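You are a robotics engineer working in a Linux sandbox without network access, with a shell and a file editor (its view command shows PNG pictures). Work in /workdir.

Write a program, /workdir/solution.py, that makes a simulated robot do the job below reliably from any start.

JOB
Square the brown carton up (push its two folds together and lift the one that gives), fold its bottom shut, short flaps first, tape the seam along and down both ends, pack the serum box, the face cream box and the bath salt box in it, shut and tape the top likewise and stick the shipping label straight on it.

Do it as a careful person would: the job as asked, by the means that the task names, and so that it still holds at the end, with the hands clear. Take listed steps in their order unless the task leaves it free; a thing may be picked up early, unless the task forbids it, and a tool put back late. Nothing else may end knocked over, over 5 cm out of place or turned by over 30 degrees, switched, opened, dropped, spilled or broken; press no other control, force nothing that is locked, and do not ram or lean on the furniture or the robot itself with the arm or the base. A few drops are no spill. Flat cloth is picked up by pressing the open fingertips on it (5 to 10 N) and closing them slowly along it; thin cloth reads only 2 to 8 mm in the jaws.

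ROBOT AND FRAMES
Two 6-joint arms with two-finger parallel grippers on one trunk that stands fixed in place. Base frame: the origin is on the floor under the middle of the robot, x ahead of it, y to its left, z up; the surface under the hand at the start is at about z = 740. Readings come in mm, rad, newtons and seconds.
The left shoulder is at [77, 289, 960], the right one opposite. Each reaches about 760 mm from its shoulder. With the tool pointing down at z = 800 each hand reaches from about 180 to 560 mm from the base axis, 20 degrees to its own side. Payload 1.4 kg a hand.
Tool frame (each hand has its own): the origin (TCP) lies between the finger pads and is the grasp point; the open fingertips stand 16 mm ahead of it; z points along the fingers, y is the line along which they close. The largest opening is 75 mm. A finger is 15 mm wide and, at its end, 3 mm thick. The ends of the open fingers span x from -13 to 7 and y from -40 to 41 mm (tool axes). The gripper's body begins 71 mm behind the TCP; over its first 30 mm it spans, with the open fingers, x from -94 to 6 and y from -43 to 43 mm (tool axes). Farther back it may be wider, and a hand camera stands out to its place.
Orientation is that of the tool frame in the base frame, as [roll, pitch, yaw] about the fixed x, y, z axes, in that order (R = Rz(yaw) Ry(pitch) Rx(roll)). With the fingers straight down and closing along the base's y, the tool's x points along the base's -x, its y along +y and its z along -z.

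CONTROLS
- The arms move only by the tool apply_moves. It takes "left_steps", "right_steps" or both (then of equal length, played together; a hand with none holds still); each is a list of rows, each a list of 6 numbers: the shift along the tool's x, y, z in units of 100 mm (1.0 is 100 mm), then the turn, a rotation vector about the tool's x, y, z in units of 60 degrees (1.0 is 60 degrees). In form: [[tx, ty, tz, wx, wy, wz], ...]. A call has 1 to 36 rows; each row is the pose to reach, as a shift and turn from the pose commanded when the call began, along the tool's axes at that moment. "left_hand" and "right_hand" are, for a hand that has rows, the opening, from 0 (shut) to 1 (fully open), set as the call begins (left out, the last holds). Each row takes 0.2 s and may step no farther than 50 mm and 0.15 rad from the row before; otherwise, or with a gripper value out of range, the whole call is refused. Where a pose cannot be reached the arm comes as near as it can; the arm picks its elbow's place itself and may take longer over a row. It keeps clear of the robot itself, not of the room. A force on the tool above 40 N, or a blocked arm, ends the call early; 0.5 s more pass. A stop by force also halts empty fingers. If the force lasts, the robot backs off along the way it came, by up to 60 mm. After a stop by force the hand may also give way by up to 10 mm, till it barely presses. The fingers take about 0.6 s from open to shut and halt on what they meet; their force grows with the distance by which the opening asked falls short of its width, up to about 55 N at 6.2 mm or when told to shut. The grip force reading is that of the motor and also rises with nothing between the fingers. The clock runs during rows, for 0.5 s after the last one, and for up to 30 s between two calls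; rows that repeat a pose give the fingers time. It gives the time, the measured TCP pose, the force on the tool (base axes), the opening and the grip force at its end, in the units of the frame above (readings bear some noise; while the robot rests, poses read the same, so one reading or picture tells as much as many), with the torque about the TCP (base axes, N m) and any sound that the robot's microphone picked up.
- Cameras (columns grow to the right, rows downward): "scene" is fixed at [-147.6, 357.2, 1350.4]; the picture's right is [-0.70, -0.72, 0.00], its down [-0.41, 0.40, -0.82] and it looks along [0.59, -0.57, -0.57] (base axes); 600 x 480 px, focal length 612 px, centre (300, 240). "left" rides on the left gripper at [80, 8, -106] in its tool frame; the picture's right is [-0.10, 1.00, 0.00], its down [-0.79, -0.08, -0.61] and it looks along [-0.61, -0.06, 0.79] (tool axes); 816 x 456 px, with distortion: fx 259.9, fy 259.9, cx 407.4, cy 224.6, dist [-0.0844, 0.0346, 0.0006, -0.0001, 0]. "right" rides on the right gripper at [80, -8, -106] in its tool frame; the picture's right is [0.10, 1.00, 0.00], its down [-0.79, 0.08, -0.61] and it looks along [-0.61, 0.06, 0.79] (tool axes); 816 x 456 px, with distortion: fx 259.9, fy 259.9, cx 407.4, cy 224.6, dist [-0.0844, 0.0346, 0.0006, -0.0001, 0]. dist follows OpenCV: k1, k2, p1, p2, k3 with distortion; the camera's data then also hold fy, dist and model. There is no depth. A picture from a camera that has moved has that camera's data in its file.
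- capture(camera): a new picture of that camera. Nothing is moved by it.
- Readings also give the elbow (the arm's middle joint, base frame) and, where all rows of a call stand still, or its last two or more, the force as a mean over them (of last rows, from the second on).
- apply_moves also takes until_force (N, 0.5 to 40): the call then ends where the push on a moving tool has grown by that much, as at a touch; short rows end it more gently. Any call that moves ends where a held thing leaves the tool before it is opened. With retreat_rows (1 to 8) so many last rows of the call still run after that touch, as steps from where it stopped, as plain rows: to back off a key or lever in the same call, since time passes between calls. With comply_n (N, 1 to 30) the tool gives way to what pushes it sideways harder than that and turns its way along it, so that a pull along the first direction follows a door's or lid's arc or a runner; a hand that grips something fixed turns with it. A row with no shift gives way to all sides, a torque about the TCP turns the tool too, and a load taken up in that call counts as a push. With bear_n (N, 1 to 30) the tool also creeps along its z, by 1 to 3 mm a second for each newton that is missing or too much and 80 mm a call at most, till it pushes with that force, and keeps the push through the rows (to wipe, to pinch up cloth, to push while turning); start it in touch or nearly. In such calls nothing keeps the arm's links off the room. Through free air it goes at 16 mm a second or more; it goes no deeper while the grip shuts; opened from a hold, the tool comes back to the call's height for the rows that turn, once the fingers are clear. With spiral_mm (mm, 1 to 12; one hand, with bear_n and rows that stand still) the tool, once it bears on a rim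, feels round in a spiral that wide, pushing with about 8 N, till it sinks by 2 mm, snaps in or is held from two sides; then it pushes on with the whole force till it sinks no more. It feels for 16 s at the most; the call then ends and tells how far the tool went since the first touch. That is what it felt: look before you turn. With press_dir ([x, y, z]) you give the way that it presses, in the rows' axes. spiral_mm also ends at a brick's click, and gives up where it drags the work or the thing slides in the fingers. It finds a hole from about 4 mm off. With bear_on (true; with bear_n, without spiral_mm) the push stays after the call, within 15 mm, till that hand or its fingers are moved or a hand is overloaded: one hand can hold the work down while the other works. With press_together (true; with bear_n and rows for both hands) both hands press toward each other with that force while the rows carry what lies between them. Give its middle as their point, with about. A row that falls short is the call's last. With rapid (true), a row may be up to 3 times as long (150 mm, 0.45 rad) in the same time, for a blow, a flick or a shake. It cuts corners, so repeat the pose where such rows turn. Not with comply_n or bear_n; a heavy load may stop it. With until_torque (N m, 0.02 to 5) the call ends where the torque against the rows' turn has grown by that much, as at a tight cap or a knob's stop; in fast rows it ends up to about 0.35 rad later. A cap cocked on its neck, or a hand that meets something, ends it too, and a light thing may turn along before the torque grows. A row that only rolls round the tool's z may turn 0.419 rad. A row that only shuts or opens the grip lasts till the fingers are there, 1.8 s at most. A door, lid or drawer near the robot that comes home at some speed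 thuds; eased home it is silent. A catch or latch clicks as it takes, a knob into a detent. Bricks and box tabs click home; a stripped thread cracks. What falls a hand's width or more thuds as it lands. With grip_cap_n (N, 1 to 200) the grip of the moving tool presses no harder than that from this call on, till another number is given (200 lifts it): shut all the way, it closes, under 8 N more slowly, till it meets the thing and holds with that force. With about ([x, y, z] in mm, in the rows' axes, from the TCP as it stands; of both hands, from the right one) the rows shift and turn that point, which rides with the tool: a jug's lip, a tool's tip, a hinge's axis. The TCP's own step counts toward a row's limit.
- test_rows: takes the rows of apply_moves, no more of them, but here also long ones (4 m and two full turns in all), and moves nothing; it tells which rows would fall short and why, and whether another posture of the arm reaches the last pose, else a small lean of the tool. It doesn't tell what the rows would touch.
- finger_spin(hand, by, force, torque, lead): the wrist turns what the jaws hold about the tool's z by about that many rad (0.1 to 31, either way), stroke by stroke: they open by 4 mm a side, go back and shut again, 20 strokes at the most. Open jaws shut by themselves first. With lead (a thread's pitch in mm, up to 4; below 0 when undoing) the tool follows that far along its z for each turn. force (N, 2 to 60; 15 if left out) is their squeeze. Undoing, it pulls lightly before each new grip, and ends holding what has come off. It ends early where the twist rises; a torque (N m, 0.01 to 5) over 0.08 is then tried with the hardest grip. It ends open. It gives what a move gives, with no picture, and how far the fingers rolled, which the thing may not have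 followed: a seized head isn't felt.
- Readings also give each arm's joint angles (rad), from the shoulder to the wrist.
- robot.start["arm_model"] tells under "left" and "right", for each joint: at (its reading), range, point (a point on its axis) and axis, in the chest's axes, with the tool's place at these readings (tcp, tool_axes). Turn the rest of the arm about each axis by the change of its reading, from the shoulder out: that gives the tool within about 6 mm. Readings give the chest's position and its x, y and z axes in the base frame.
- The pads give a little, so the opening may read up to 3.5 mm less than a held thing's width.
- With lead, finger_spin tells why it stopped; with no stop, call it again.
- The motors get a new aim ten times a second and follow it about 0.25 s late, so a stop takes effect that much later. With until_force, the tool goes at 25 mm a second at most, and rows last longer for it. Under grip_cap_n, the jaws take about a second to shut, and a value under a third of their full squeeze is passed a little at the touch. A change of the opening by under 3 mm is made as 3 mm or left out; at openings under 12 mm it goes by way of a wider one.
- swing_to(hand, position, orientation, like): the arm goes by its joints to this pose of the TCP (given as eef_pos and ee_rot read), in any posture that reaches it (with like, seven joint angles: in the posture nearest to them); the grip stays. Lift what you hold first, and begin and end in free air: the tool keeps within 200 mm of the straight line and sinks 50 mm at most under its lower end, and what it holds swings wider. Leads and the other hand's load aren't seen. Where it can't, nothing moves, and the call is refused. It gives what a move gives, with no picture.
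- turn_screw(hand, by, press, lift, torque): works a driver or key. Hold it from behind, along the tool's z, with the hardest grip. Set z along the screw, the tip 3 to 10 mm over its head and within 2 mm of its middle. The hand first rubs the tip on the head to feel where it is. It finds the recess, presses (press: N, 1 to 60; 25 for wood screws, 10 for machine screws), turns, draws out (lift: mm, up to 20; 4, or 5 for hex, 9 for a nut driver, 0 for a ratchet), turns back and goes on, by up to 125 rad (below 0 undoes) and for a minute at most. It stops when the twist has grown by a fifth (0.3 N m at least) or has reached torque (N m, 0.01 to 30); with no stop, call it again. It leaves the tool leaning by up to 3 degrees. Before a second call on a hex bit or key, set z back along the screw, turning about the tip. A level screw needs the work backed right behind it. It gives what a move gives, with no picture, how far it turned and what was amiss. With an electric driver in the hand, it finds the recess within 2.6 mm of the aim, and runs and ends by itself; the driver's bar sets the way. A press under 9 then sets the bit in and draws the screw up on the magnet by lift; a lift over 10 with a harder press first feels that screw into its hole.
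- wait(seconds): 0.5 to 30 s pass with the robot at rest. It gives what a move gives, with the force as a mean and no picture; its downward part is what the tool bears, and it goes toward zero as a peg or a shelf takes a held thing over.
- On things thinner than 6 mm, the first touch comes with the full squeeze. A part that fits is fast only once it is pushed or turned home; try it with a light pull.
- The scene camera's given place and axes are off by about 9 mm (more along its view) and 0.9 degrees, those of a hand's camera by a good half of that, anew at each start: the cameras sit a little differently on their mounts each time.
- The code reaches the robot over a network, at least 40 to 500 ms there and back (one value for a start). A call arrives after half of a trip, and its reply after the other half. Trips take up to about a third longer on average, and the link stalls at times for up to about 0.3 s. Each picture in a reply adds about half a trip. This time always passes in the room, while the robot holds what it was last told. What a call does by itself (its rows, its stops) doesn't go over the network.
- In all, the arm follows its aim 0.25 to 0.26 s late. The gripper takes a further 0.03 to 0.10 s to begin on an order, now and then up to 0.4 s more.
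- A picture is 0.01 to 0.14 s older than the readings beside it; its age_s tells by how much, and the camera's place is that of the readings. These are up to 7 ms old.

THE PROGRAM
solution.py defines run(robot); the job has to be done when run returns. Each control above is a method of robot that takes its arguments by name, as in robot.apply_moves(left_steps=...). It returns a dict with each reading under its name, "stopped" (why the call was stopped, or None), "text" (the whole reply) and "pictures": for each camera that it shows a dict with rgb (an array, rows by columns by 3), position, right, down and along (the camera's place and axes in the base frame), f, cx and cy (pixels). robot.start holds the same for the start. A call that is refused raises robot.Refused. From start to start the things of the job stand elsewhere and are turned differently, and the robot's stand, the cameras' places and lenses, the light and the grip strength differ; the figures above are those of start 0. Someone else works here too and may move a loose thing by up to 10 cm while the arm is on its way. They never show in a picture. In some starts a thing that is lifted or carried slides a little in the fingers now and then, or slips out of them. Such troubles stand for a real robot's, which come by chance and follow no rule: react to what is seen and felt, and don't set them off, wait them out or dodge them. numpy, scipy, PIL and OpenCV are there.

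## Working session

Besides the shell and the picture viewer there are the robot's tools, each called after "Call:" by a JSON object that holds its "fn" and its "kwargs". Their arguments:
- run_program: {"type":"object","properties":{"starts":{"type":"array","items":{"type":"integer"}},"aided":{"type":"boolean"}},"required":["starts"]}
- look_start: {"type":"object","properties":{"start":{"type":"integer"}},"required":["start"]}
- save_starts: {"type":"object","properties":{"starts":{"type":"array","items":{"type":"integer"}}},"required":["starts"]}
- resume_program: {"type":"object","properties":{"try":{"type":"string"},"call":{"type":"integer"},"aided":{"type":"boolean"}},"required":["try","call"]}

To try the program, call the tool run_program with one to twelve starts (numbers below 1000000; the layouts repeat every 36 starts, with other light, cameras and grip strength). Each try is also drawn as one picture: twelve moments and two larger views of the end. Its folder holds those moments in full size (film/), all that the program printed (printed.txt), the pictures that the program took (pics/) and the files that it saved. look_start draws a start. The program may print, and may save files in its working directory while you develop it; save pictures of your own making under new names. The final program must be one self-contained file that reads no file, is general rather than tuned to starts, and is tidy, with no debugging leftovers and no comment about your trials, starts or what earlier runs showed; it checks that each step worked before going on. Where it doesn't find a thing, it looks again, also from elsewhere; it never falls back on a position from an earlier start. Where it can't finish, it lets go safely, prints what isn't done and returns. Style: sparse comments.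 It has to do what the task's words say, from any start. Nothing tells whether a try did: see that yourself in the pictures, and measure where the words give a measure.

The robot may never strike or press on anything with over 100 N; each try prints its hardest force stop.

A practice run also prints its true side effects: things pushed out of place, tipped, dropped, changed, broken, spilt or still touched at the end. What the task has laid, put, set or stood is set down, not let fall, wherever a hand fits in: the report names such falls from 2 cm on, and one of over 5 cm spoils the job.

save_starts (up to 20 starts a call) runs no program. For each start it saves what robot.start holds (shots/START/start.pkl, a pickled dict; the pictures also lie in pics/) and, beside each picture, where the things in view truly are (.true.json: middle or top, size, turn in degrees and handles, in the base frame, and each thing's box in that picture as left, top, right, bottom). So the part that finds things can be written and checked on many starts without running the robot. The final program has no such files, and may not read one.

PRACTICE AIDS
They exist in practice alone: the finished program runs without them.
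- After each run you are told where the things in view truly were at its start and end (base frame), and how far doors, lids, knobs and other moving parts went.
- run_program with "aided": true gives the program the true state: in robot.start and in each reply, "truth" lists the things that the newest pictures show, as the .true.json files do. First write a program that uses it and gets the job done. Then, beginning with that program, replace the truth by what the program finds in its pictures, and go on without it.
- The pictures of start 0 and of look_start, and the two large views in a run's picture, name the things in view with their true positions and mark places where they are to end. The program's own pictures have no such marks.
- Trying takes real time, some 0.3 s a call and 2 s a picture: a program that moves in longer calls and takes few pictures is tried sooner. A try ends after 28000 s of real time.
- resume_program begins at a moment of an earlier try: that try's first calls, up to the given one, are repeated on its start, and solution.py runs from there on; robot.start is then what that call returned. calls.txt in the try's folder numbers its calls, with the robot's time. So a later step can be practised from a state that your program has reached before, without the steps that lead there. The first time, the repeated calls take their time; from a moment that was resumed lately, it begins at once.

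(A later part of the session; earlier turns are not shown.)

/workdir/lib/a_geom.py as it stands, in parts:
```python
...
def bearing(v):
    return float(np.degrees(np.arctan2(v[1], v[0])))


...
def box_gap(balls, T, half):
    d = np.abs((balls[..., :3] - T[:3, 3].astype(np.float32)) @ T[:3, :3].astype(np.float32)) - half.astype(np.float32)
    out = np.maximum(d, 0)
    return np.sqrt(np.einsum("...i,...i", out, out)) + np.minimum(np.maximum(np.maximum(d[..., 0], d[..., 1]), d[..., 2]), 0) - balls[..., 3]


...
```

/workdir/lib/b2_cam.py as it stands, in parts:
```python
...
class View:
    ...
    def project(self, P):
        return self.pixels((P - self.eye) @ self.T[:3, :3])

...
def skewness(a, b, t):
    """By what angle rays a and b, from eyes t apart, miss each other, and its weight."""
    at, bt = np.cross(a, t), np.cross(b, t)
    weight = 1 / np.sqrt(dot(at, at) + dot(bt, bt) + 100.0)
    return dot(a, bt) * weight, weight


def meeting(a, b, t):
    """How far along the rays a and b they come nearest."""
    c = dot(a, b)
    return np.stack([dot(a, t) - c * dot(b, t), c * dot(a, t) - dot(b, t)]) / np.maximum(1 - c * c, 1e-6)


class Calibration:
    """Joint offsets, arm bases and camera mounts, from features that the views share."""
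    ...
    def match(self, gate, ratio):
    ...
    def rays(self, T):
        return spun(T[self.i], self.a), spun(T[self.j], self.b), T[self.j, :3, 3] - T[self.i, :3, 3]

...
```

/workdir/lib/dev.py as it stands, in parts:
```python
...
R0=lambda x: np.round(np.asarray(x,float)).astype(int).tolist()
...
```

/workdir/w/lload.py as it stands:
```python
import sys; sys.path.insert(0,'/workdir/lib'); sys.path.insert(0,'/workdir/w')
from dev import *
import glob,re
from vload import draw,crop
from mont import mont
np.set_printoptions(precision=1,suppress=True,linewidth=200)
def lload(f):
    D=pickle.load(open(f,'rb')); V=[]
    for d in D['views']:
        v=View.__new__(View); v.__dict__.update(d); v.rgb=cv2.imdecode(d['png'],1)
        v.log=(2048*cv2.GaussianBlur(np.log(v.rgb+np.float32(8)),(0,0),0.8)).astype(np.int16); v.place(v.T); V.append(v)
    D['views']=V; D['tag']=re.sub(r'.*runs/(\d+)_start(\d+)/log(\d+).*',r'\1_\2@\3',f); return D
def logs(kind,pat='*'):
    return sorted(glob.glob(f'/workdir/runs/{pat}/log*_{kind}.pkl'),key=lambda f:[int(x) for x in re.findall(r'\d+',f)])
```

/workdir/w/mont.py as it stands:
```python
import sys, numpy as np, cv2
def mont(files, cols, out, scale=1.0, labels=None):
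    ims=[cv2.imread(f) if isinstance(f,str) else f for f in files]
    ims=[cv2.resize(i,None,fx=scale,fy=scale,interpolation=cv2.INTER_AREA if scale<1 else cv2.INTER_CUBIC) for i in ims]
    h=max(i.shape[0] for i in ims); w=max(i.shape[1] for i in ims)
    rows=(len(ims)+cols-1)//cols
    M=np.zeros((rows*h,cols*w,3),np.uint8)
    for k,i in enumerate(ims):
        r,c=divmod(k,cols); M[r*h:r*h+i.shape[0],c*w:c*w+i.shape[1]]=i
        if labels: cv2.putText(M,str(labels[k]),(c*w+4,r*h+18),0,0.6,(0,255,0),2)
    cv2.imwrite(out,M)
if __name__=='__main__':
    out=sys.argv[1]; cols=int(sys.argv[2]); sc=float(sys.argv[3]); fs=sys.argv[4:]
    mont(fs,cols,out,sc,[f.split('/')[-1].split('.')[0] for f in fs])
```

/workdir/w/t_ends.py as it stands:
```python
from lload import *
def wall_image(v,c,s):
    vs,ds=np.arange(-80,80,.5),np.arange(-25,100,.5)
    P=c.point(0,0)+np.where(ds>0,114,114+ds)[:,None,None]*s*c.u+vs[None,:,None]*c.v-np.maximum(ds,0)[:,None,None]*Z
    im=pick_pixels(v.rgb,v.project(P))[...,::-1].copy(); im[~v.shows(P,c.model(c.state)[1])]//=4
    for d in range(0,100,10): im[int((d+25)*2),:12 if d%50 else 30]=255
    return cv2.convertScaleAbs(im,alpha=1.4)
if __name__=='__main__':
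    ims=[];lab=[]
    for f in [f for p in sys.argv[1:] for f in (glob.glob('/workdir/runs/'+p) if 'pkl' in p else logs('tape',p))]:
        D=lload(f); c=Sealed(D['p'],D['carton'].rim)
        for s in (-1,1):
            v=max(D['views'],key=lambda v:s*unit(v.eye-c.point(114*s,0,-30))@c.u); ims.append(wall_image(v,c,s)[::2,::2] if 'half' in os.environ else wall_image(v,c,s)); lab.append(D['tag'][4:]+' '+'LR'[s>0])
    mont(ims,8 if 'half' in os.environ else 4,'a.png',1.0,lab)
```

```bash
cd /workdir/w; python t_ends.py 091_start17/log176_tape.pkl 091_start23/log279_tape.pkl 089_start6/log224_tape.pkl 089_start6/log437_tape.pkl; cp a.png b.png; cat > t_x.py <<'P'
from lload import *
ims=[];lab=[]
for f in ('091_start17/log176_tape.pkl','091_start17/log186_track.pkl','091_start17/log196_track.pkl'):
    D=lload('/workdir/runs/'+f); c=D['carton']
    for v in D['views'][:2]:
        p=v.project(np.r_[c.centre,830]); x,y=int(np.clip(p[0],200,616)),int(np.clip(p[1],150,306))
        ims.append(cv2.convertScaleAbs(v.rgb[y-150:y+150,x-200:x+200,::-1],alpha=1.3)); lab.append(D['tag'])
mont(ims,2,'a.png',1.5,lab)
P
python t_x.py
```

```text
(no output)
```

View /workdir/w/b.png

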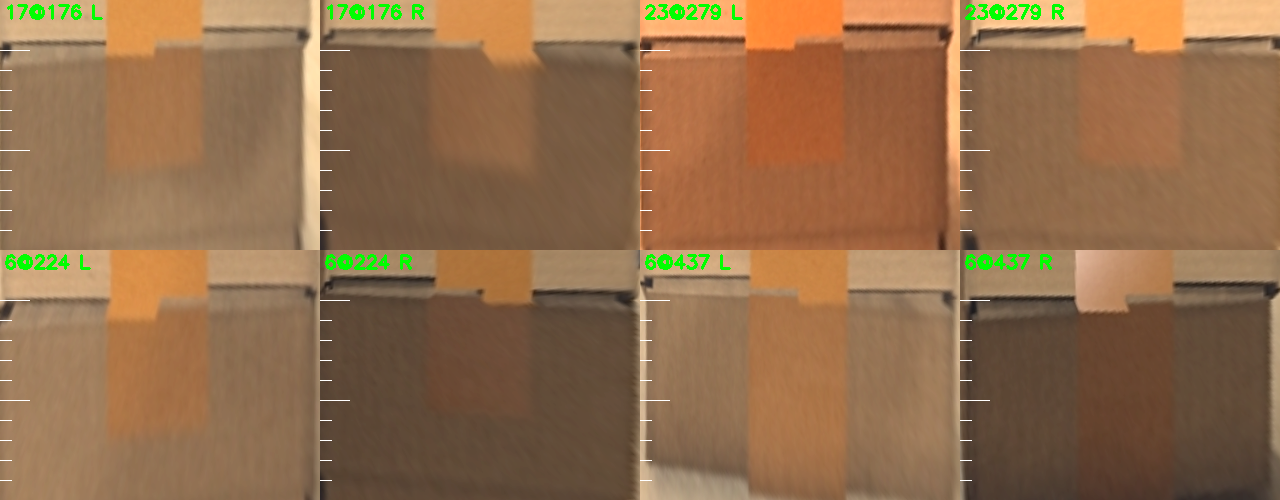

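View /workdir/w/a.png

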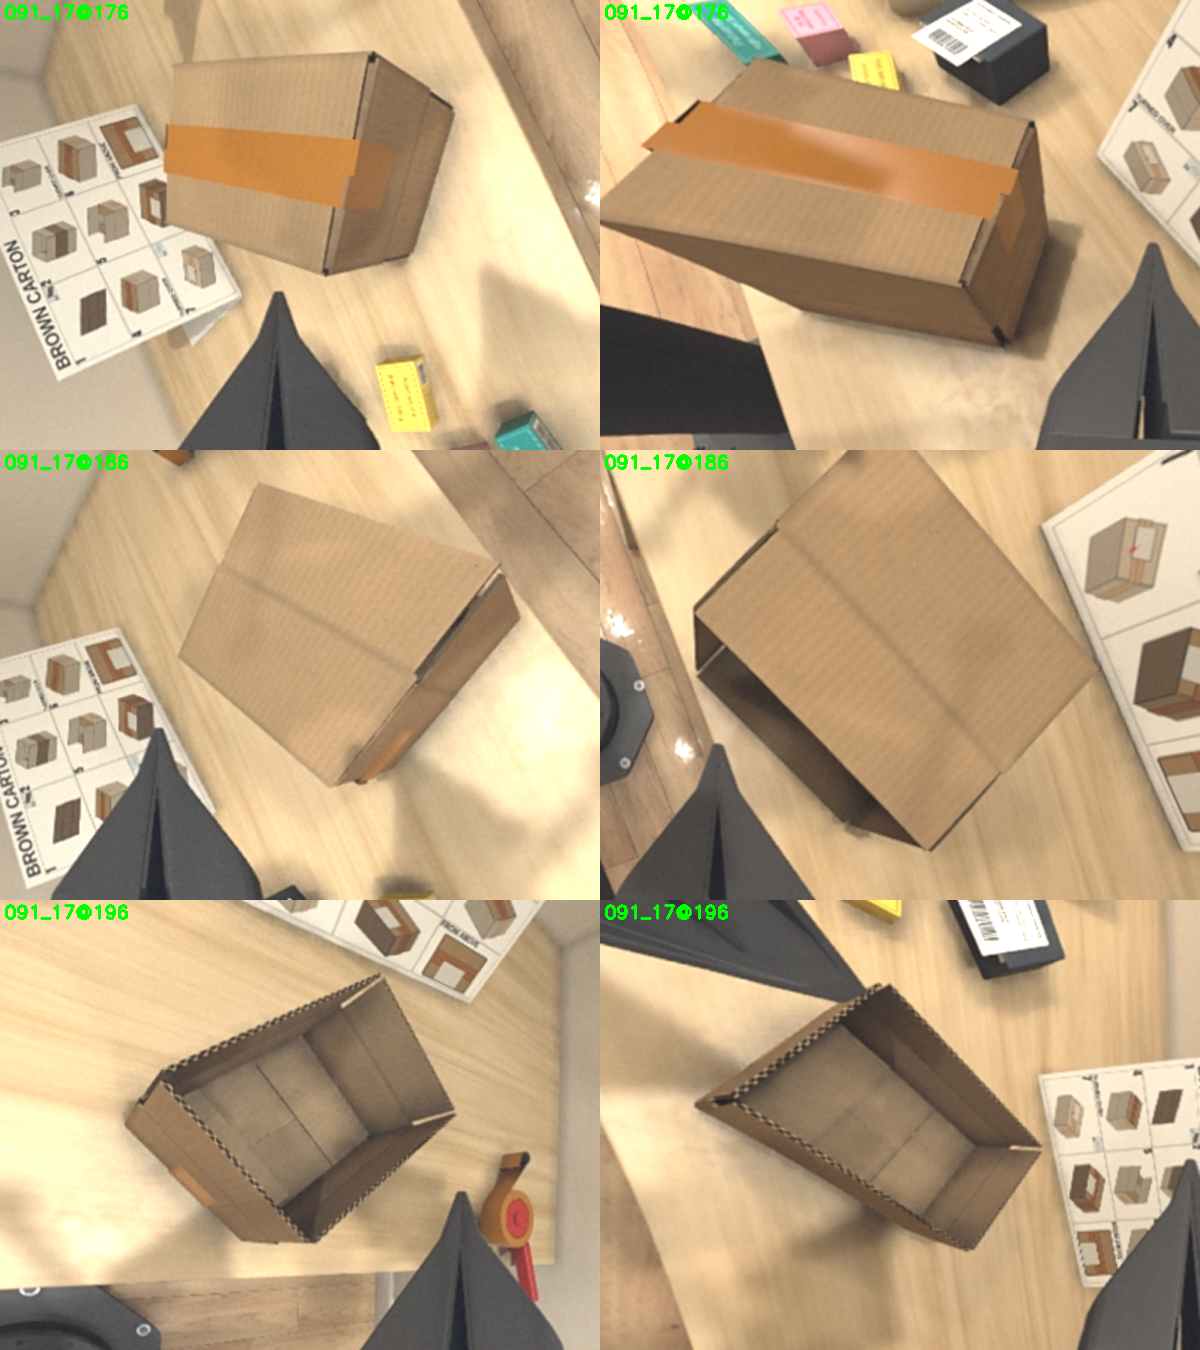

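```bash
cd /workdir/w; cat ../lib/b2_cam.py | sed -n 1,197p
```

```text
from b_motion import *


# ---------------------------------------------------------------- the hand cameras

def nudge(x):
    return pose(x[:3], Rotation.from_rotvec(x[3:6]).as_matrix())


def pick_pixels(image, uv):
    flat = uv.reshape(len(uv), -1, 2).astype(np.float32)
    return cv2.remap(image, flat, None, cv2.INTER_LINEAR).reshape(uv.shape[:-1] + image.shape[2:])


class View:
    """A hand camera's picture, with the arms as they stood."""

    def __init__(self, picture, arm, other, opening=None):
        self.rgb, self.arm, self.q, self.opening = picture["rgb"], arm, arm.q, arm.opening if opening is None else opening
        self.log = (2048 * cv2.GaussianBlur(np.log(self.rgb + np.float32(8)), (0, 0), 0.8)).astype(np.int16)
        self.K = np.array([[picture["f"], 0, picture["cx"]], [0, picture.get("fy", picture["f"]), picture["cy"]], [0, 0, 1.0]])
        self.dist = np.array(picture.get("dist", np.zeros(5)), float)
        self.blockers, self.outlines = other.balls(other.q) if other else [], False
        self.place(arm.at @ arm.mount)

    def place(self, T):
        """Sets the camera's pose and masks both hands."""
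        self.T, self.eye = T, T[:3, 3]
        mask = np.zeros(self.rgb.shape[:2], np.uint8)
        outer = hand_balls(self.opening)[:22, :3]
        B = np.r_[outer, np.clip(outer, [-99, -self.opening / 2, -99], [99, self.opening / 2, 99])]
        for part in (B[0::2], B[1::2], grid_of((-92, 8), (-42, 42), (-64, -105))):
            cv2.fillConvexPoly(mask, cv2.convexHull(self.pixels(put(inv(self.arm.mount), part)).astype(np.int32)), 1)
        for *centre, radius in self.blockers:
            ray = put(inv(T), centre)
            if ray[2] > max(radius + 15, 0.4 * np.linalg.norm(ray)):
                rim = ray + (radius + 10) * heading(np.arange(0, 360, 45)) @ frame(ray, Y + 0.01).T
                cv2.fillConvexPoly(mask, self.pixels(rim).astype(np.int32), 1)
        mask[[0, -1]] = mask[:, [0, -1]] = 1
        self.free = 1 - cv2.dilate(mask, np.ones((9, 9)))

    def pixels(self, local):
        n = np.clip(local[..., :2] / np.maximum(local[..., 2:], 1e-3), -3, 3)
        r2 = dot(n, n)[..., None]
        k1, k2, p1, p2, _ = self.dist
        n = n * (1 + k1 * r2 + k2 * r2 * r2 + 2 * (n @ [p2, p1])[..., None]) + r2 * [p2, p1]
        return n * self.K.diagonal()[:2] + self.K[:2, 2]

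    def project(self, P):
        return self.pixels((P - self.eye) @ self.T[:3, :3])

    def local_rays(self, uv):
        n = cv2.undistortPointsIter(np.asarray(uv, float).reshape(-1, 1, 2), self.K, self.dist, None, None, (3, 20, 1e-6))
        return unit(np.c_[n.reshape(-1, 2), np.ones(len(n))])

    def filtered(self, kind):
        """The view without dark print ("plain"), or with colour alone ("tint"), which shows only outlines."""
        view = copy.copy(self)
        if kind == "plain":
            view.log = cv2.morphologyEx(self.log, cv2.MORPH_CLOSE, cv2.getStructuringElement(cv2.MORPH_ELLIPSE, (9, 9)))
        if kind == "tint":
            view.log, view.outlines = cv2.transform(self.log, 1.5 * np.eye(3) - 0.5), True
        return view

    def colours(self, uv):
        return pick_pixels(self.log, uv) / np.float32(2048)

    def shows(self, P, solids=(), own=()):
        """Which points lie in the picture and behind neither a hand nor a solid."""
        seen = (pick_pixels(self.free, self.project(P)) > 0) & ((P - self.eye) @ self.T[:3, 2] > 20)
        for i, (T, half) in enumerate([*own, *solids]):
            eye, way = put(inv(T), self.eye), (P - self.eye) @ T[:3, :3] + 1e-9
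            ends = np.sort([(-half - eye) / way, (half - eye) / way], 0)
            first, last = ends[0].max(-1), ends[1].min(-1)
            behind = (first > 1 - 6 / np.linalg.norm(way, axis=-1)) & (i >= len(own) or not self.outlines)
            seen &= (first > last) | (last < 0) | behind
        return seen

    def edges_near(self, P, D, reach):
        """For pieces P +- D of a model's edges: the likeliest edge pixel within reach mm, its normal and strength."""
        uv, along = self.project(P), (self.project(P + D) - self.project(P - D)) / 2
        normal = unit(along[:, ::-1] * [-1, 1] + 1e-9)
        across = np.maximum(reach * self.K[0, 0] / np.linalg.norm(P - self.eye, axis=1), 2.5)[:, None] * np.linspace(-1, 1, 25)
        grid = uv[:, None, None] + across[..., None, None] * normal[:, None, None] + np.linspace(-0.8, 0.8, 5)[:, None] * along[:, None, None]
        step = np.linalg.norm((self.colours(grid + normal[:, None, None]) - self.colours(grid - normal[:, None, None])).mean(2), axis=-1)
        before, here, after = step[:, :-2], step[:, 1:-1], step[:, 2:]
        worth = (here >= before) * (here > after) * here / (here + 0.12)
        k, rows = np.argmax(worth * np.exp(-0.7 * np.linspace(-1, 1, 23) ** 2), 1), np.arange(len(P))
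        peak = np.clip(0.5 * (before - after) / np.minimum(before + after - 2 * here, -1e-6), -1, 1)[rows, k]
        return uv + ((k - 11 + peak) * across[:, 13])[:, None] * normal, normal, worth[rows, k]

    def from_above(self, xs, ys, z, solids=()):
        """The picture on a level plane, as (red, blue, brightness) against the table's colour, and where it is valid."""
        P = np.stack(np.broadcast_arrays(xs[:, None], ys[None], z), -1).astype(np.float32)
        steep = self.eye[2] - z > 0.4 * np.linalg.norm(P - self.eye, axis=-1)
        colour = (self.colours(self.project(P)) - self.arm.wood) @ np.array([[1, 0, 0], [-1, -1, 1], [0, 1, 0]], np.float32)
        return colour, self.shows(P, solids) & steep


def features(view):
    grey = cv2.cvtColor(view.rgb, cv2.COLOR_RGB2GRAY)
    hands = cv2.dilate(1 - view.free[8:-8, 8:-8], np.ones((83, 83))) & (view.rgb[8:-8, 8:-8, 0] < 92)
    free = view.free & (1 - cv2.dilate(np.pad(hands, 8), np.ones((9, 9))))
    points, codes = cv2.SIFT_create(1500, contrastThreshold=0.01, edgeThreshold=12).detectAndCompute(grey, free)
    return view.local_rays([k.pt for k in points]), np.sqrt(codes / codes.sum(1, keepdims=True))


def skewness(a, b, t):
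    """By what angle rays a and b, from eyes t apart, miss each other, and its weight."""
    at, bt = np.cross(a, t), np.cross(b, t)
    weight = 1 / np.sqrt(dot(at, at) + dot(bt, bt) + 100.0)
    return dot(a, bt) * weight, weight


def meeting(a, b, t):
    """How far along the rays a and b they come nearest."""
    c = dot(a, b)
    return np.stack([dot(a, t) - c * dot(b, t), c * dot(a, t) - dot(b, t)]) / np.maximum(1 - c * c, 1e-6)


class Calibration:
    """Joint offsets, arm bases and camera mounts, from features that the views share."""

    SPREAD = np.r_[[0.035] * 6, 8, 8, 8, 0.01, 0.01, 1e-4, 7, 7, 7, 0.01, 0.01, 0.01]
    SLACK = np.r_[[0.7] * 3, [0.0015] * 3]

    def __init__(self, views):
        self.views, self.features = views, [features(v) for v in views]
        self.x = np.zeros(36 + 6 * len(views))
        self.spread = np.r_[self.SPREAD, self.SPREAD, np.tile(self.SLACK, len(views))]

    def arm_model(self, hand, x):
        x, at = x[18 * HANDS.index(hand):][:18], pose(root(hand))
        return at @ nudge(x[6:12]) @ inv(at), x[:6], nominal_mount(hand) @ nudge(x[12:])

    def poses(self, x):
        model = {h: self.arm_model(h, x) for h in HANDS}
        T = np.array([model[v.arm.hand][0] @ fk(v.arm.hand, v.q + model[v.arm.hand][1]) @ model[v.arm.hand][2] for v in self.views])
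        slack = x[36:].reshape(-1, 6)
        return pose(T[:, :3, 3] + slack[:, :3], Rotation.from_rotvec(slack[:, 3:]).as_matrix() @ T[:, :3, :3])

    def match(self, gate, ratio):
        T, found = self.poses(self.x), []
        for i, j in itertools.combinations(range(len(T)), 2):
            (a, A), (b, B) = self.features[i], self.features[j]
            like = A @ B.T
            k = like.argmax(1)
            rows = np.arange(len(k))
            mutual, best = like.argmax(0)[k] == rows, like[rows, k]
            like[rows, k] = 0
            a, b = a, b[k]
            wa, wb, t = a @ T[i, :3, :3].T, b @ T[j, :3, :3].T, T[j, :3, 3] - T[i, :3, 3]
            far = meeting(wa, wb, t)
            keep = mutual & (1 - best < ratio ** 2 * (1 - like.max(1))) & (np.abs(skewness(wa, wb, t)[0]) < gate)
            keep &= ((far > 60) & (far < 2500)).all(0) | (dot(wa, wb) > np.cos(gate))
            found.append(np.c_[np.tile([i, j], (keep.sum(), 1)), a[keep], b[keep]])
        found = np.concatenate(found)
        self.i, self.j, self.a, self.b = found[:, 0].astype(int), found[:, 1].astype(int), found[:, 2:5], found[:, 5:]

    def rays(self, T):
        return spun(T[self.i], self.a), spun(T[self.j], self.b), T[self.j, :3, 3] - T[self.i, :3, 3]

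    def step(self, scale):
        T, n = self.poses(self.x), len(self.views)
        a, b, t = self.rays(T)
        self.miss, weight = skewness(a, b, t)
        shift = np.cross(a, b)
        J = np.zeros((len(a), n, 6))
        rows = np.arange(len(a))
        J[rows, self.i] = np.c_[-shift, np.cross(a, np.cross(b, t))] * weight[:, None]
        J[rows, self.j] = np.c_[shift, np.cross(b, np.cross(t, a))] * weight[:, None]
        trust = 1 / (1 + (self.miss / scale) ** 2) / max(scale, 0.004)
        J = J.reshape(len(a), -1) * trust[:, None]
        moved = np.array([self.poses(self.x + 1e-5 * e) for e in np.eye(len(self.x))[:36]])
        D = np.concatenate([moved[..., :3, 3] - T[:, :3, 3], rotvec(moved[..., :3, :3] @ np.swapaxes(T[:, :3, :3], 1, 2))], -1)
        D = np.r_[D.reshape(36, -1) / 1e-5, np.eye(6 * n)]
        self.x -= np.linalg.solve(D @ (J.T @ J) @ D.T + np.diag(self.spread ** -2), D @ (J.T @ (self.miss * trust)) + self.x / self.spread ** 2)

    def solve(self):
        self.match(0.2, 0.75)
        for scale in np.geomspace(0.06, 0.003, 16):
            self.step(scale)
        self.match(0.012, 0.85)
        for scale in (0.005, 0.004, 0.003, 0.003, 0.002, 0.002):
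            self.step(scale)

    def apply(self, level=np.eye(4)):
        """Hands the result, moved by level, to the arms and views. Gives the points that were seen well."""
        T = level @ self.poses(self.x)
        for view, camera in zip(self.views, T):
            base, view.arm.offset, view.arm.mount = self.arm_model(view.arm.hand, self.x)
            view.arm.base = level @ base
            view.place(camera)
        a, b, t = self.rays(T)
        far = meeting(a, b, t)
        good = (np.abs(self.miss) < 0.003) & (far.min(0) > 60) & (far.max(0) < 3000 * np.linalg.norm(np.cross(a, b), axis=1))
        return (T[self.i, :3, 3] + far[0][:, None] * a)[good]
```

```bash
cd /workdir/w; cat > t_leaf.py <<'P'
from lload import *
out=[]
for f in logs('survey','091*')[:12:2]:
    D=lload(f); V=D['views']
    cal=Calibration(V); T=np.array([v.T for v in V]); cal.poses=lambda x:T
    cal.match(0.012,0.85); a,b,t=cal.rays(T); far=meeting(a,b,t); miss=skewness(a,b,t)[0]
    good=(np.abs(miss)<0.003)&(far.min(0)>60)&(far.max(0)<3000*np.linalg.norm(np.cross(a,b),axis=1))
    cloud=(T[cal.i,:3,3]+far[0][:,None]*a)[good]
    print(D['tag'],'edge',D['edge'])
    for Tb,half in D['clutter'][:-1]:
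        P=cloud[box_gap(np.c_[cloud,0*cloud[:,0]],Tb,half)<0]; print('  box',R0(Tb[:3,3]),R0(half),round(bearing(Tb[:3,0])),len(P))
        if half[2]>150:
            P=P[P[:,2]>TABLE+15]
            for lo in range(15,300,50):
                k=(P[:,2]>TABLE+lo)&(P[:,2]<TABLE+lo+50)
                if k.sum()>3: print('      z',lo,k.sum(),'x',R0(np.percentile(P[k,0],[5,50,95])),'y',R0(np.percentile(P[k,1],[2,98])))
P
python t_leaf.py
```

```text
091_0@28 edge 226.0
  box [736, 358, 740] [242, 215, 119] 90 45
  box [806, -401, 740] [138, 235, 126] 4 353
  box [892, -641, 740] [63, 89, 90] 5 0
091_4@28 edge 184.0
  box [734, 347, 740] [252, 255, 119] 90 80
  box [781, -431, 740] [284, 158, 133] 88 1563
091_7@28 edge 342.0
  box [810, 395, 740] [205, 192, 101] 90 32
  box [886, -334, 740] [205, 93, 201] 70 396
      z 15 144 x [810, 874, 907] y [-412, -148]
      z 65 144 x [814, 875, 921] y [-455, -168]
      z 115 47 x [878, 916, 970] y [-395, -155]
      z 165 7 x [869, 915, 936] y [-450, -246]
091_9@28 edge 288.0
  box [753, 465, 740] [135, 205, 116] 90 24
  box [881, -112, 740] [218, 130, 195] 85 930
      z 15 339 x [768, 795, 822] y [-285, 64]
      z 65 337 x [797, 811, 833] y [-285, 83]
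      z 115 94 x [823, 847, 864] y [-296, 37]
      z 165 44 x [852, 861, 879] y [-261, -119]
091_17@28 edge 290.0
  box [769, 408, 740] [184, 236, 125] 15 35
  box [868, -335, 740] [140, 221, 178] 8 948
      z 15 450 x [733, 751, 782] y [-509, -161]
      z 65 277 x [763, 780, 820] y [-525, -145]
      z 115 83 x [793, 812, 849] y [-445, -161]
      z 165 12 x [810, 842, 857] y [-447, -144]
091_30@28 edge 250.0
  box [745, 460, 740] [140, 225, 108] 90 55
  box [860, -213, 740] [149, 227, 183] 6 799
      z 15 360 x [726, 742, 768] y [-394, -60]
      z 65 208 x [753, 771, 802] y [-408, -24]
      z 115 67 x [782, 805, 836] y [-420, -31]
      z 165 12 x [790, 829, 850] y [-366, -224]
```

```bash
cd /workdir; cat lib/g_pack.py lib/i_label.py lib/j_job.py
```

```text
from f_turn import *


# ---------------------------------------------------------------- the boxes

# Each box's turn and its way down as (height over the floor, across the carton, lean). The short flaps need both ends free.
PACKED = {"bath salt box": (180, [(198, 8, 20), (143, 16, 24), (93, 28, 26), (22, 39, 26), (0, 41, 26)]),
          "face cream box": (180, [(198, -5, 12), (143, -12, 6), (93, -19, 2), (45, -24, 0), (20, -24, 0), (6, -14, 0), (-3, -13, 0)]),
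          "serum box": (-90, [(198, -5, 0), (143, -5, 0), (93, -5, 0), (63, -5, 0), (41, -7, 0)])}
FLOOR = TABLE + 7


def box_grasps(size, tilts, leans=(0,), offsets=(0,)):
    """Tool poses round the box's middle, closing across its width."""
    turns = (0, 90, 180, 270) if size[0] == size[1] else (0, 180)
    grid = grid_of(turns, tilts, leans, offsets)
    turn, tilt, lean, offset = grid.T
    T = pose(np.outer(offset, X) + (size[2] / 2 - 3) * Z, rot(X, lean) @ rot(Y, tilt) @ frame(-Z, X))
    return pose(R=rot(Z, turn)) @ T, grid


def box_balls(size):
    r = min(size[1], size[2]) / 2
    return np.array([[x, y, 0, r * 1.15] for x in np.linspace(-1, 1, 3) * (size[0] / 2 - r) for y in (r - size[1] / 2, size[1] / 2 - r)])


def box_at(name, p):
    return placed(p, TABLE + SIZES[name][2] / 2)


def gape(name, spare=22):
    return min(SIZES[name][1] + spare, 75)


class Packer(Turner):
    def pick_ways(self, hand, name, places, G, boxes):
        T = (box_at(name, places)[..., None, :, :] @ G).reshape(-1, 4, 4)
        w = Ways(self.arms[hand], np.stack([T @ pose([0, 0, -55]), T], 1), gape(name), len(T))
        return w.clear("room", boxes, 10)

    def packing(self, name, c):
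        """Grasps of a box and, for each, the right hand's best way down into the carton."""
        size, (turn, way) = SIZES[name], PACKED[name]
        G, grid = box_grasps(size, (-5, 0, 5, 10, 15), offsets=(12, 22) if turn < 0 else (-10, -5, 0))
        keys = []
        for height, across, lean in way:
            R = rot(c.u, lean) @ rot(Z, c.yaw + turn)
            keys.append(pose(np.r_[c.point(0, across)[:2], FLOOR + height + np.abs(R[2]) @ size / 2], R))
        w = Ways(self.right, np.array(keys)[None] @ (pose(R=rot(Z, -grid[:, 0])) @ G)[:, None], gape(name, 9))
        w.bonus = -0.01 * np.abs(grid[w.index][:, [1, 3]]).sum(1)
        w.clear("carton", c.parts(), 10)
        return G[w.index], w

    def pack_plan(self, name):
        G, into = self.packing(name, self.carton)
        w = self.pick_ways("right", name, self.places[name], G, self.around(name))
        w.margins["into"] = 1.3 + 2 * (into.score()[w.index] - into.score().max())
        w.prune()
        trace('pack', name, w, (into, w.index[0]))  #D
        return w.margin(), G[w.index[0]], into.T[w.index[0]]

    def restow(self, name, zones, urge):
        """Moves a box to a spot outside the zones; urge is how much it counts that the right hand can pack it from there."""
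        size, now, boxes = SIZES[name], self.places[name], self.around(name)
        P = grid_of(np.arange(self.edge + 50, 560, 25), np.arange(-90, self.leftmost + 130, 25), range(0, 90 if size[0] == size[1] else 180, 30))
        balls = moved_balls(box_at(name, P), box_balls(size))
        gap = np.minimum(clearance(balls, boxes[1:]), clearance(balls, zones) + 18)
        P, gap = P[gap > min(18, gap.max() - 1)], gap[gap > min(18, gap.max() - 1)]
        upright = self.carton or Carton(self.stand, ON_BOTTOM, **dict.fromkeys("LRFB", -12))
        G, into = self.packing(name, upright)
        G = G[into.score() > into.score().max() - 0.02][:4]
        later = self.pick_ways("right", name, P, G, self.room(name, "flat carton") + upright.bulk()).by_group(len(P), len(G))
        worth = urge * (later > 0.7) * np.minimum(later, 1.2) + np.minimum(gap, 40) / 100 - np.linalg.norm((P - now)[:, :2], axis=1) / 1000
        order = np.argsort(-worth)[:60]
        P, worth = np.r_[P[order], P[order] + 180 * Z], np.tile(worth[order], 2)
        G, grid = box_grasps(size, (0, 15, 30, 45), (-12, 0, 12), (0,) if size[0] < 80 else (-15, 0, 15))
        level = pose(G[:, :3, 3], rot(Z, grid[:, 0]) @ rot(X, -grid[:, 2]) @ rot(Z, -grid[:, 0]) @ G[:, :3, :3])
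        plans = []
        for hand in HANDS:
            up = self.pick_ways(hand, name, now, G, boxes)
            up.bonus = -np.abs(grid[up.index]) @ [0, 0.004, 0.03, 0.005]
            up.prune(8)
            down = self.pick_ways(hand, name, P, level[up.index], boxes)
            i, j = np.divmod(down.index, len(up.index))
            down.margins["pick"], down.bonus = up.margin(j), up.bonus[j] + worth[i]
            i, j = divmod(down.prune().index[0], len(up.index))
            plans.append((down.score()[0] - 9 * (down.margin() < 0), down, G[up.index[j]], P[i]))
        _, down, grasp, spot = max(plans, key=lambda plan: plan[0])
        hand, (above, T) = down.arm.hand, down.best()
        trace('restow', name, hand, spot)  #D
        self.pick(hand, name, grasp)
        self.travel(self.around(), **{hand: shifted(T, 45 * Z)})
        self.let_go(hand, name, [above, shifted(T, 14 * Z), T], 22)
        self.places[name] = spot

    def pick(self, hand, name, grasp):
        arm, size, at = self.arms[hand], SIZES[name], lambda: box_at(name, self.places[name]) @ grasp
        self.approach(name, lambda: self.reach(hand, at() @ pose([0, 0, -55]), gape(name)), [hand], 16)
        T, D = at(), inv(grasp)
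        self.go(mm=20, **{hand: [T @ pose([0, 0, -40]), T]})
        width = self.grip(hand, 12, 6)
        self.show('grip')  #D
        if abs(width - size[1] + 1) > 6:
            raise Failed(f"the {name} is not in the hand")
        arm.hold(moved_balls(D, box_balls(size)), 1.0, D[:3, 3])
        arm.width, self.carried = size[1], (arm, name, T, self.places.pop(name))
        self.go(mm=25, **{hand: shifted(T, 50 * Z)})

    def let_go(self, hand, name, path, spare):
        arm = self.arms[hand]
        self.go(mm=16, **{hand: list(path[1:-1])})
        self.go(mm=8, hold=1, **{hand: (path[-1], -2 * Z)})
        self.show('down')  #D
        if arm.at[2, 3] > path[-1][2, 3] + 16:
            self.go(mm=22, **{hand: list(path[-2::-1])})
            raise Failed(f"the {name} does not go down")
        arm.release()
        self.carried = None
        self.ungrip(hand, gape(name, spare), 3, **{hand: path[-1]})
        self.go(mm=22, **{hand: list(path[-2::-1])})

    def box_check(self, name):
        """After a mishap with a box: puts it back, or finds it if it has left the hand."""
        if self.carried:
            (arm, _, T, place), self.carried = self.carried, None
            if arm.opening > SIZES[name][1] - 8:
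                self.go(**{arm.hand: shifted(arm.at, np.clip(self.carton.rim + 135 - arm.at[2, 3], 0, 200) * Z if self.over_carton(arm) else 0)})
                self.travel(self.around(), **{arm.hand: shifted(T, 45 * Z)})
                self.let_go(arm.hand, name, [T @ pose([0, 0, -55]), shifted(T, 14 * Z), T], 22)
                self.places[name] = place
                return
            arm.release()
            if self.over_carton(arm):
                return
            self.places[name] = np.r_[arm.at[:2, 3], place[2]]
        if name in self.places:
            self.locate(name)

    def over_carton(self, arm):
        c = self.carton
        return c and (np.abs((arm.at[:3, 3] - c.point(0, 0)) @ np.c_[c.u, c.v]) < [105, 70]).all()

    def clear_away(self, zones):
        blocks = lambda name: clearance(moved_balls(box_at(name, self.places[name]), box_balls(SIZES[name])), zones) < -4
        for name in sorted(SIZES, key=lambda name: -self.places[name][1]):
            self.persist(lambda: self.restow(name, zones, 0.8), lambda: (self.carried or blocks(name)) and self.box_check(name),
                         lambda: not blocks(name))

    def pack(self, name):
        def act():
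            self.open_wide("BF")
            self.open_wide("LR")
            self.centre()
            if self.pack_plan(name)[0] < 0.55:
                self.restow(name, [], 3.0)
            _, grasp, path = self.pack_plan(name)
            self.pick("right", name, grasp)
            self.travel(self.around(), right=path[0])
            self.let_go("right", name, path, 9)

        def review():
            self.box_check(name)
            self.track()

        self.persist(act, review, lambda: name not in self.places, 5)
from h_square import *


# ---------------------------------------------------------------- the label

# The fingers' way as (ahead, up): off the feeder from the label's free end, and down onto the flap from the carton's middle.
PEEL = np.array([(0, 1), (-10, 21), (-40, 51), (-100, 71)], float)
LAY = np.array([(-42, 97), (-42, 60), (-52, 37), (-57, 22), (-85, 18), (-120, 42)], float)
LABEL_BESIDE = 37.0
LABEL_GRASPS = grid_of((22, 16), (-45, -30, -15, 0, 15, 30, 45), (1, -1))


class Labeller(Squarer):
    def label_poses(self, start, way, keys):
        pitch, twist, flip = LABEL_GRASPS.T
        side = np.cross(Z, way)
        R = frame(rot(side, pitch) @ way, flip[:, None] * side) @ rot(Y, twist)
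        return pose(start + keys[:, :1] * way + keys[:, 1:] * Z, R[:, None])

    def peel_poses(self):
        p = self.places["label"]
        T = self.label_poses(put(placed(p), [-59, 0, 76]), heading(p[2]), PEEL)
        return np.concatenate([T[:, :1] @ pose([0, 0, -50]), T], 1)

    def lay_label(self):
        """Peels the label off its feeder and lays it along the far flap, its hanging end first."""
        c = self.carton
        lay = self.label_poses(c.point(0, LABEL_BESIDE), c.u, LAY)
        w = Ways(self.left, np.concatenate([self.peel_poses(), lay], 1), 26)
        w.bonus = np.abs(LABEL_GRASPS[w.index]) @ [0.03, -0.008, 0]
        w.clear("room", TOP + c.bulk(), 12, slice(5)).clear("things", self.things("label"), 12, slice(5)).best()
        lay, peel = lay[w.index[0]], lambda: self.peel_poses()[w.index[0]]
        self.approach("label", lambda: self.reach("left", peel()[0], 26), ["left"], 16)
        self.go(mm=12, hold=1, left=[peel()[0], peel()[1]])
        self.grip("left", 200, 3)
        self.show('label pinched')  #D
        self.go(mm=8, left=list(peel()[2:]))
        self.left.hold(np.array([[x, 0, z, 30.0] for x in (-20, 20) for z in (50, 100)]))
        try:
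            self.go(left=shifted(self.left.goal, 50 * Z))
            self.travel(self.around(), left=lay[0])
            self.go(mm=8, hold=1, left=list(lay[1:4]))
            self.show('label down')  #D
        finally:
            self.left.release()
        self.go(grips=dict(left=14), hold=2)
        self.go(mm=8, left=list(lay[4:]))

    def find_label(self):
        """The label's place on the carton, if it lies there."""
        c, shape = self.carton, label_shape(ON_BOTTOM - TABLE + 2, 0.0)
        views = self.sight(corners(*c.bulk()[0], 0), rise=70)
        plain = [v.filtered("plain") for v in views]
        p, score = search(plain, shape, np.r_[c.point(0, LABEL_BESIDE)[:2], c.yaw], 70, 45, 1)[0]
        p, share, _ = fit(plain, shape.model, p, shape.spread)
        trace('label on carton', (p[:2] - c.centre) @ np.c_[c.u, c.v][:2], p[2] - c.yaw, share, score)  #D
        self.label_place = p if share > 0.3 and score > 0.5 else None

    def press_label(self):
        points = put(placed(self.label_place, ON_BOTTOM + 2), [[x, 0, 0] for x in (42, 0, -42)])
        ways = [Ways(arm, fingertip_paths(points, np.tile(Z, (3, 1)), facing=0.7)) for arm in self.arms.values()]
        for w in ways:
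            w.bonus = -w.T[:, 0, 2, 2]
            w.slope([self.carton.bulk()[0]] * 3, range(3)).clear("room", self.room(), 25)
        w = max(ways, key=lambda w: w.score()[0])
        hand, keys = w.arm.hand, w.best()
        self.reach(hand, shifted(keys[0], 30 * Z), 0)
        for T in keys:
            self.go(mm=12, rows=2, **{hand: [shifted(T, 18 * Z), T, (T, -7 * Z), (T, -7 * Z), T, shifted(T, 18 * Z)]})

    def label(self):
        def review():
            self.find_label()
            if self.label_place is None:
                self.locate("label")

        self.label_place = None
        self.persist(self.lay_label, review, lambda: self.label_place is not None, 3)
        self.persist(self.press_label, self.find_label)
from i_label import *


# ---------------------------------------------------------------- the job

class Job(Labeller):
    carried = None

    def pack_all(self):
        for name in PACKED:
            self.pack(name)

    def steps(self):
        return [("finding the things", self.survey),
                ("squaring the carton up", self.square_up),
                ("folding its bottom shut", self.fold_flaps),
                ("taping its bottom", self.tape),
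                ("turning it upright", self.turn_over),
                ("packing the boxes", self.pack_all),
                ("folding its top shut", self.fold_flaps),
                ("taping its top", self.tape),
                ("sticking the label on", self.label)]

    def tidy_up(self):
        """Sets down what the hands hold, puts the gun back and takes the hands away."""
        chores = [("setting the box down", lambda: self.carried and self.box_check(self.carried[1])),
                  ("laying the tape gun down", lambda: len(self.right.held) and (self.back_off(), self.drop_check())),
                  ("putting the tape gun back", lambda: hasattr(self, "gun_home") and self.return_gun()),
                  ("clearing the hands", lambda: self.travel(self.around(), **{h: resting_pose(h) for h in HANDS}))]
        return [name for name, chore in chores if not self.works(name, chore)]

    def works(self, name, step):
        try:
            trace('=====', name)  #D
            step()
            return True
        except (Failed, self.robot.Refused) as why:
            print(f"{name} failed: {why}")
            return False

    def run(self):
        steps = self.steps()
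        while steps and self.works(*steps[0]):
            steps.pop(0)
        if steps:
            self.works("letting go", self.withdraw)
        undone = [name for name, _ in steps] + self.tidy_up()
        print("not done: " + ", ".join(undone) if undone else "done")


def run(robot):
    Job(robot).run()
```

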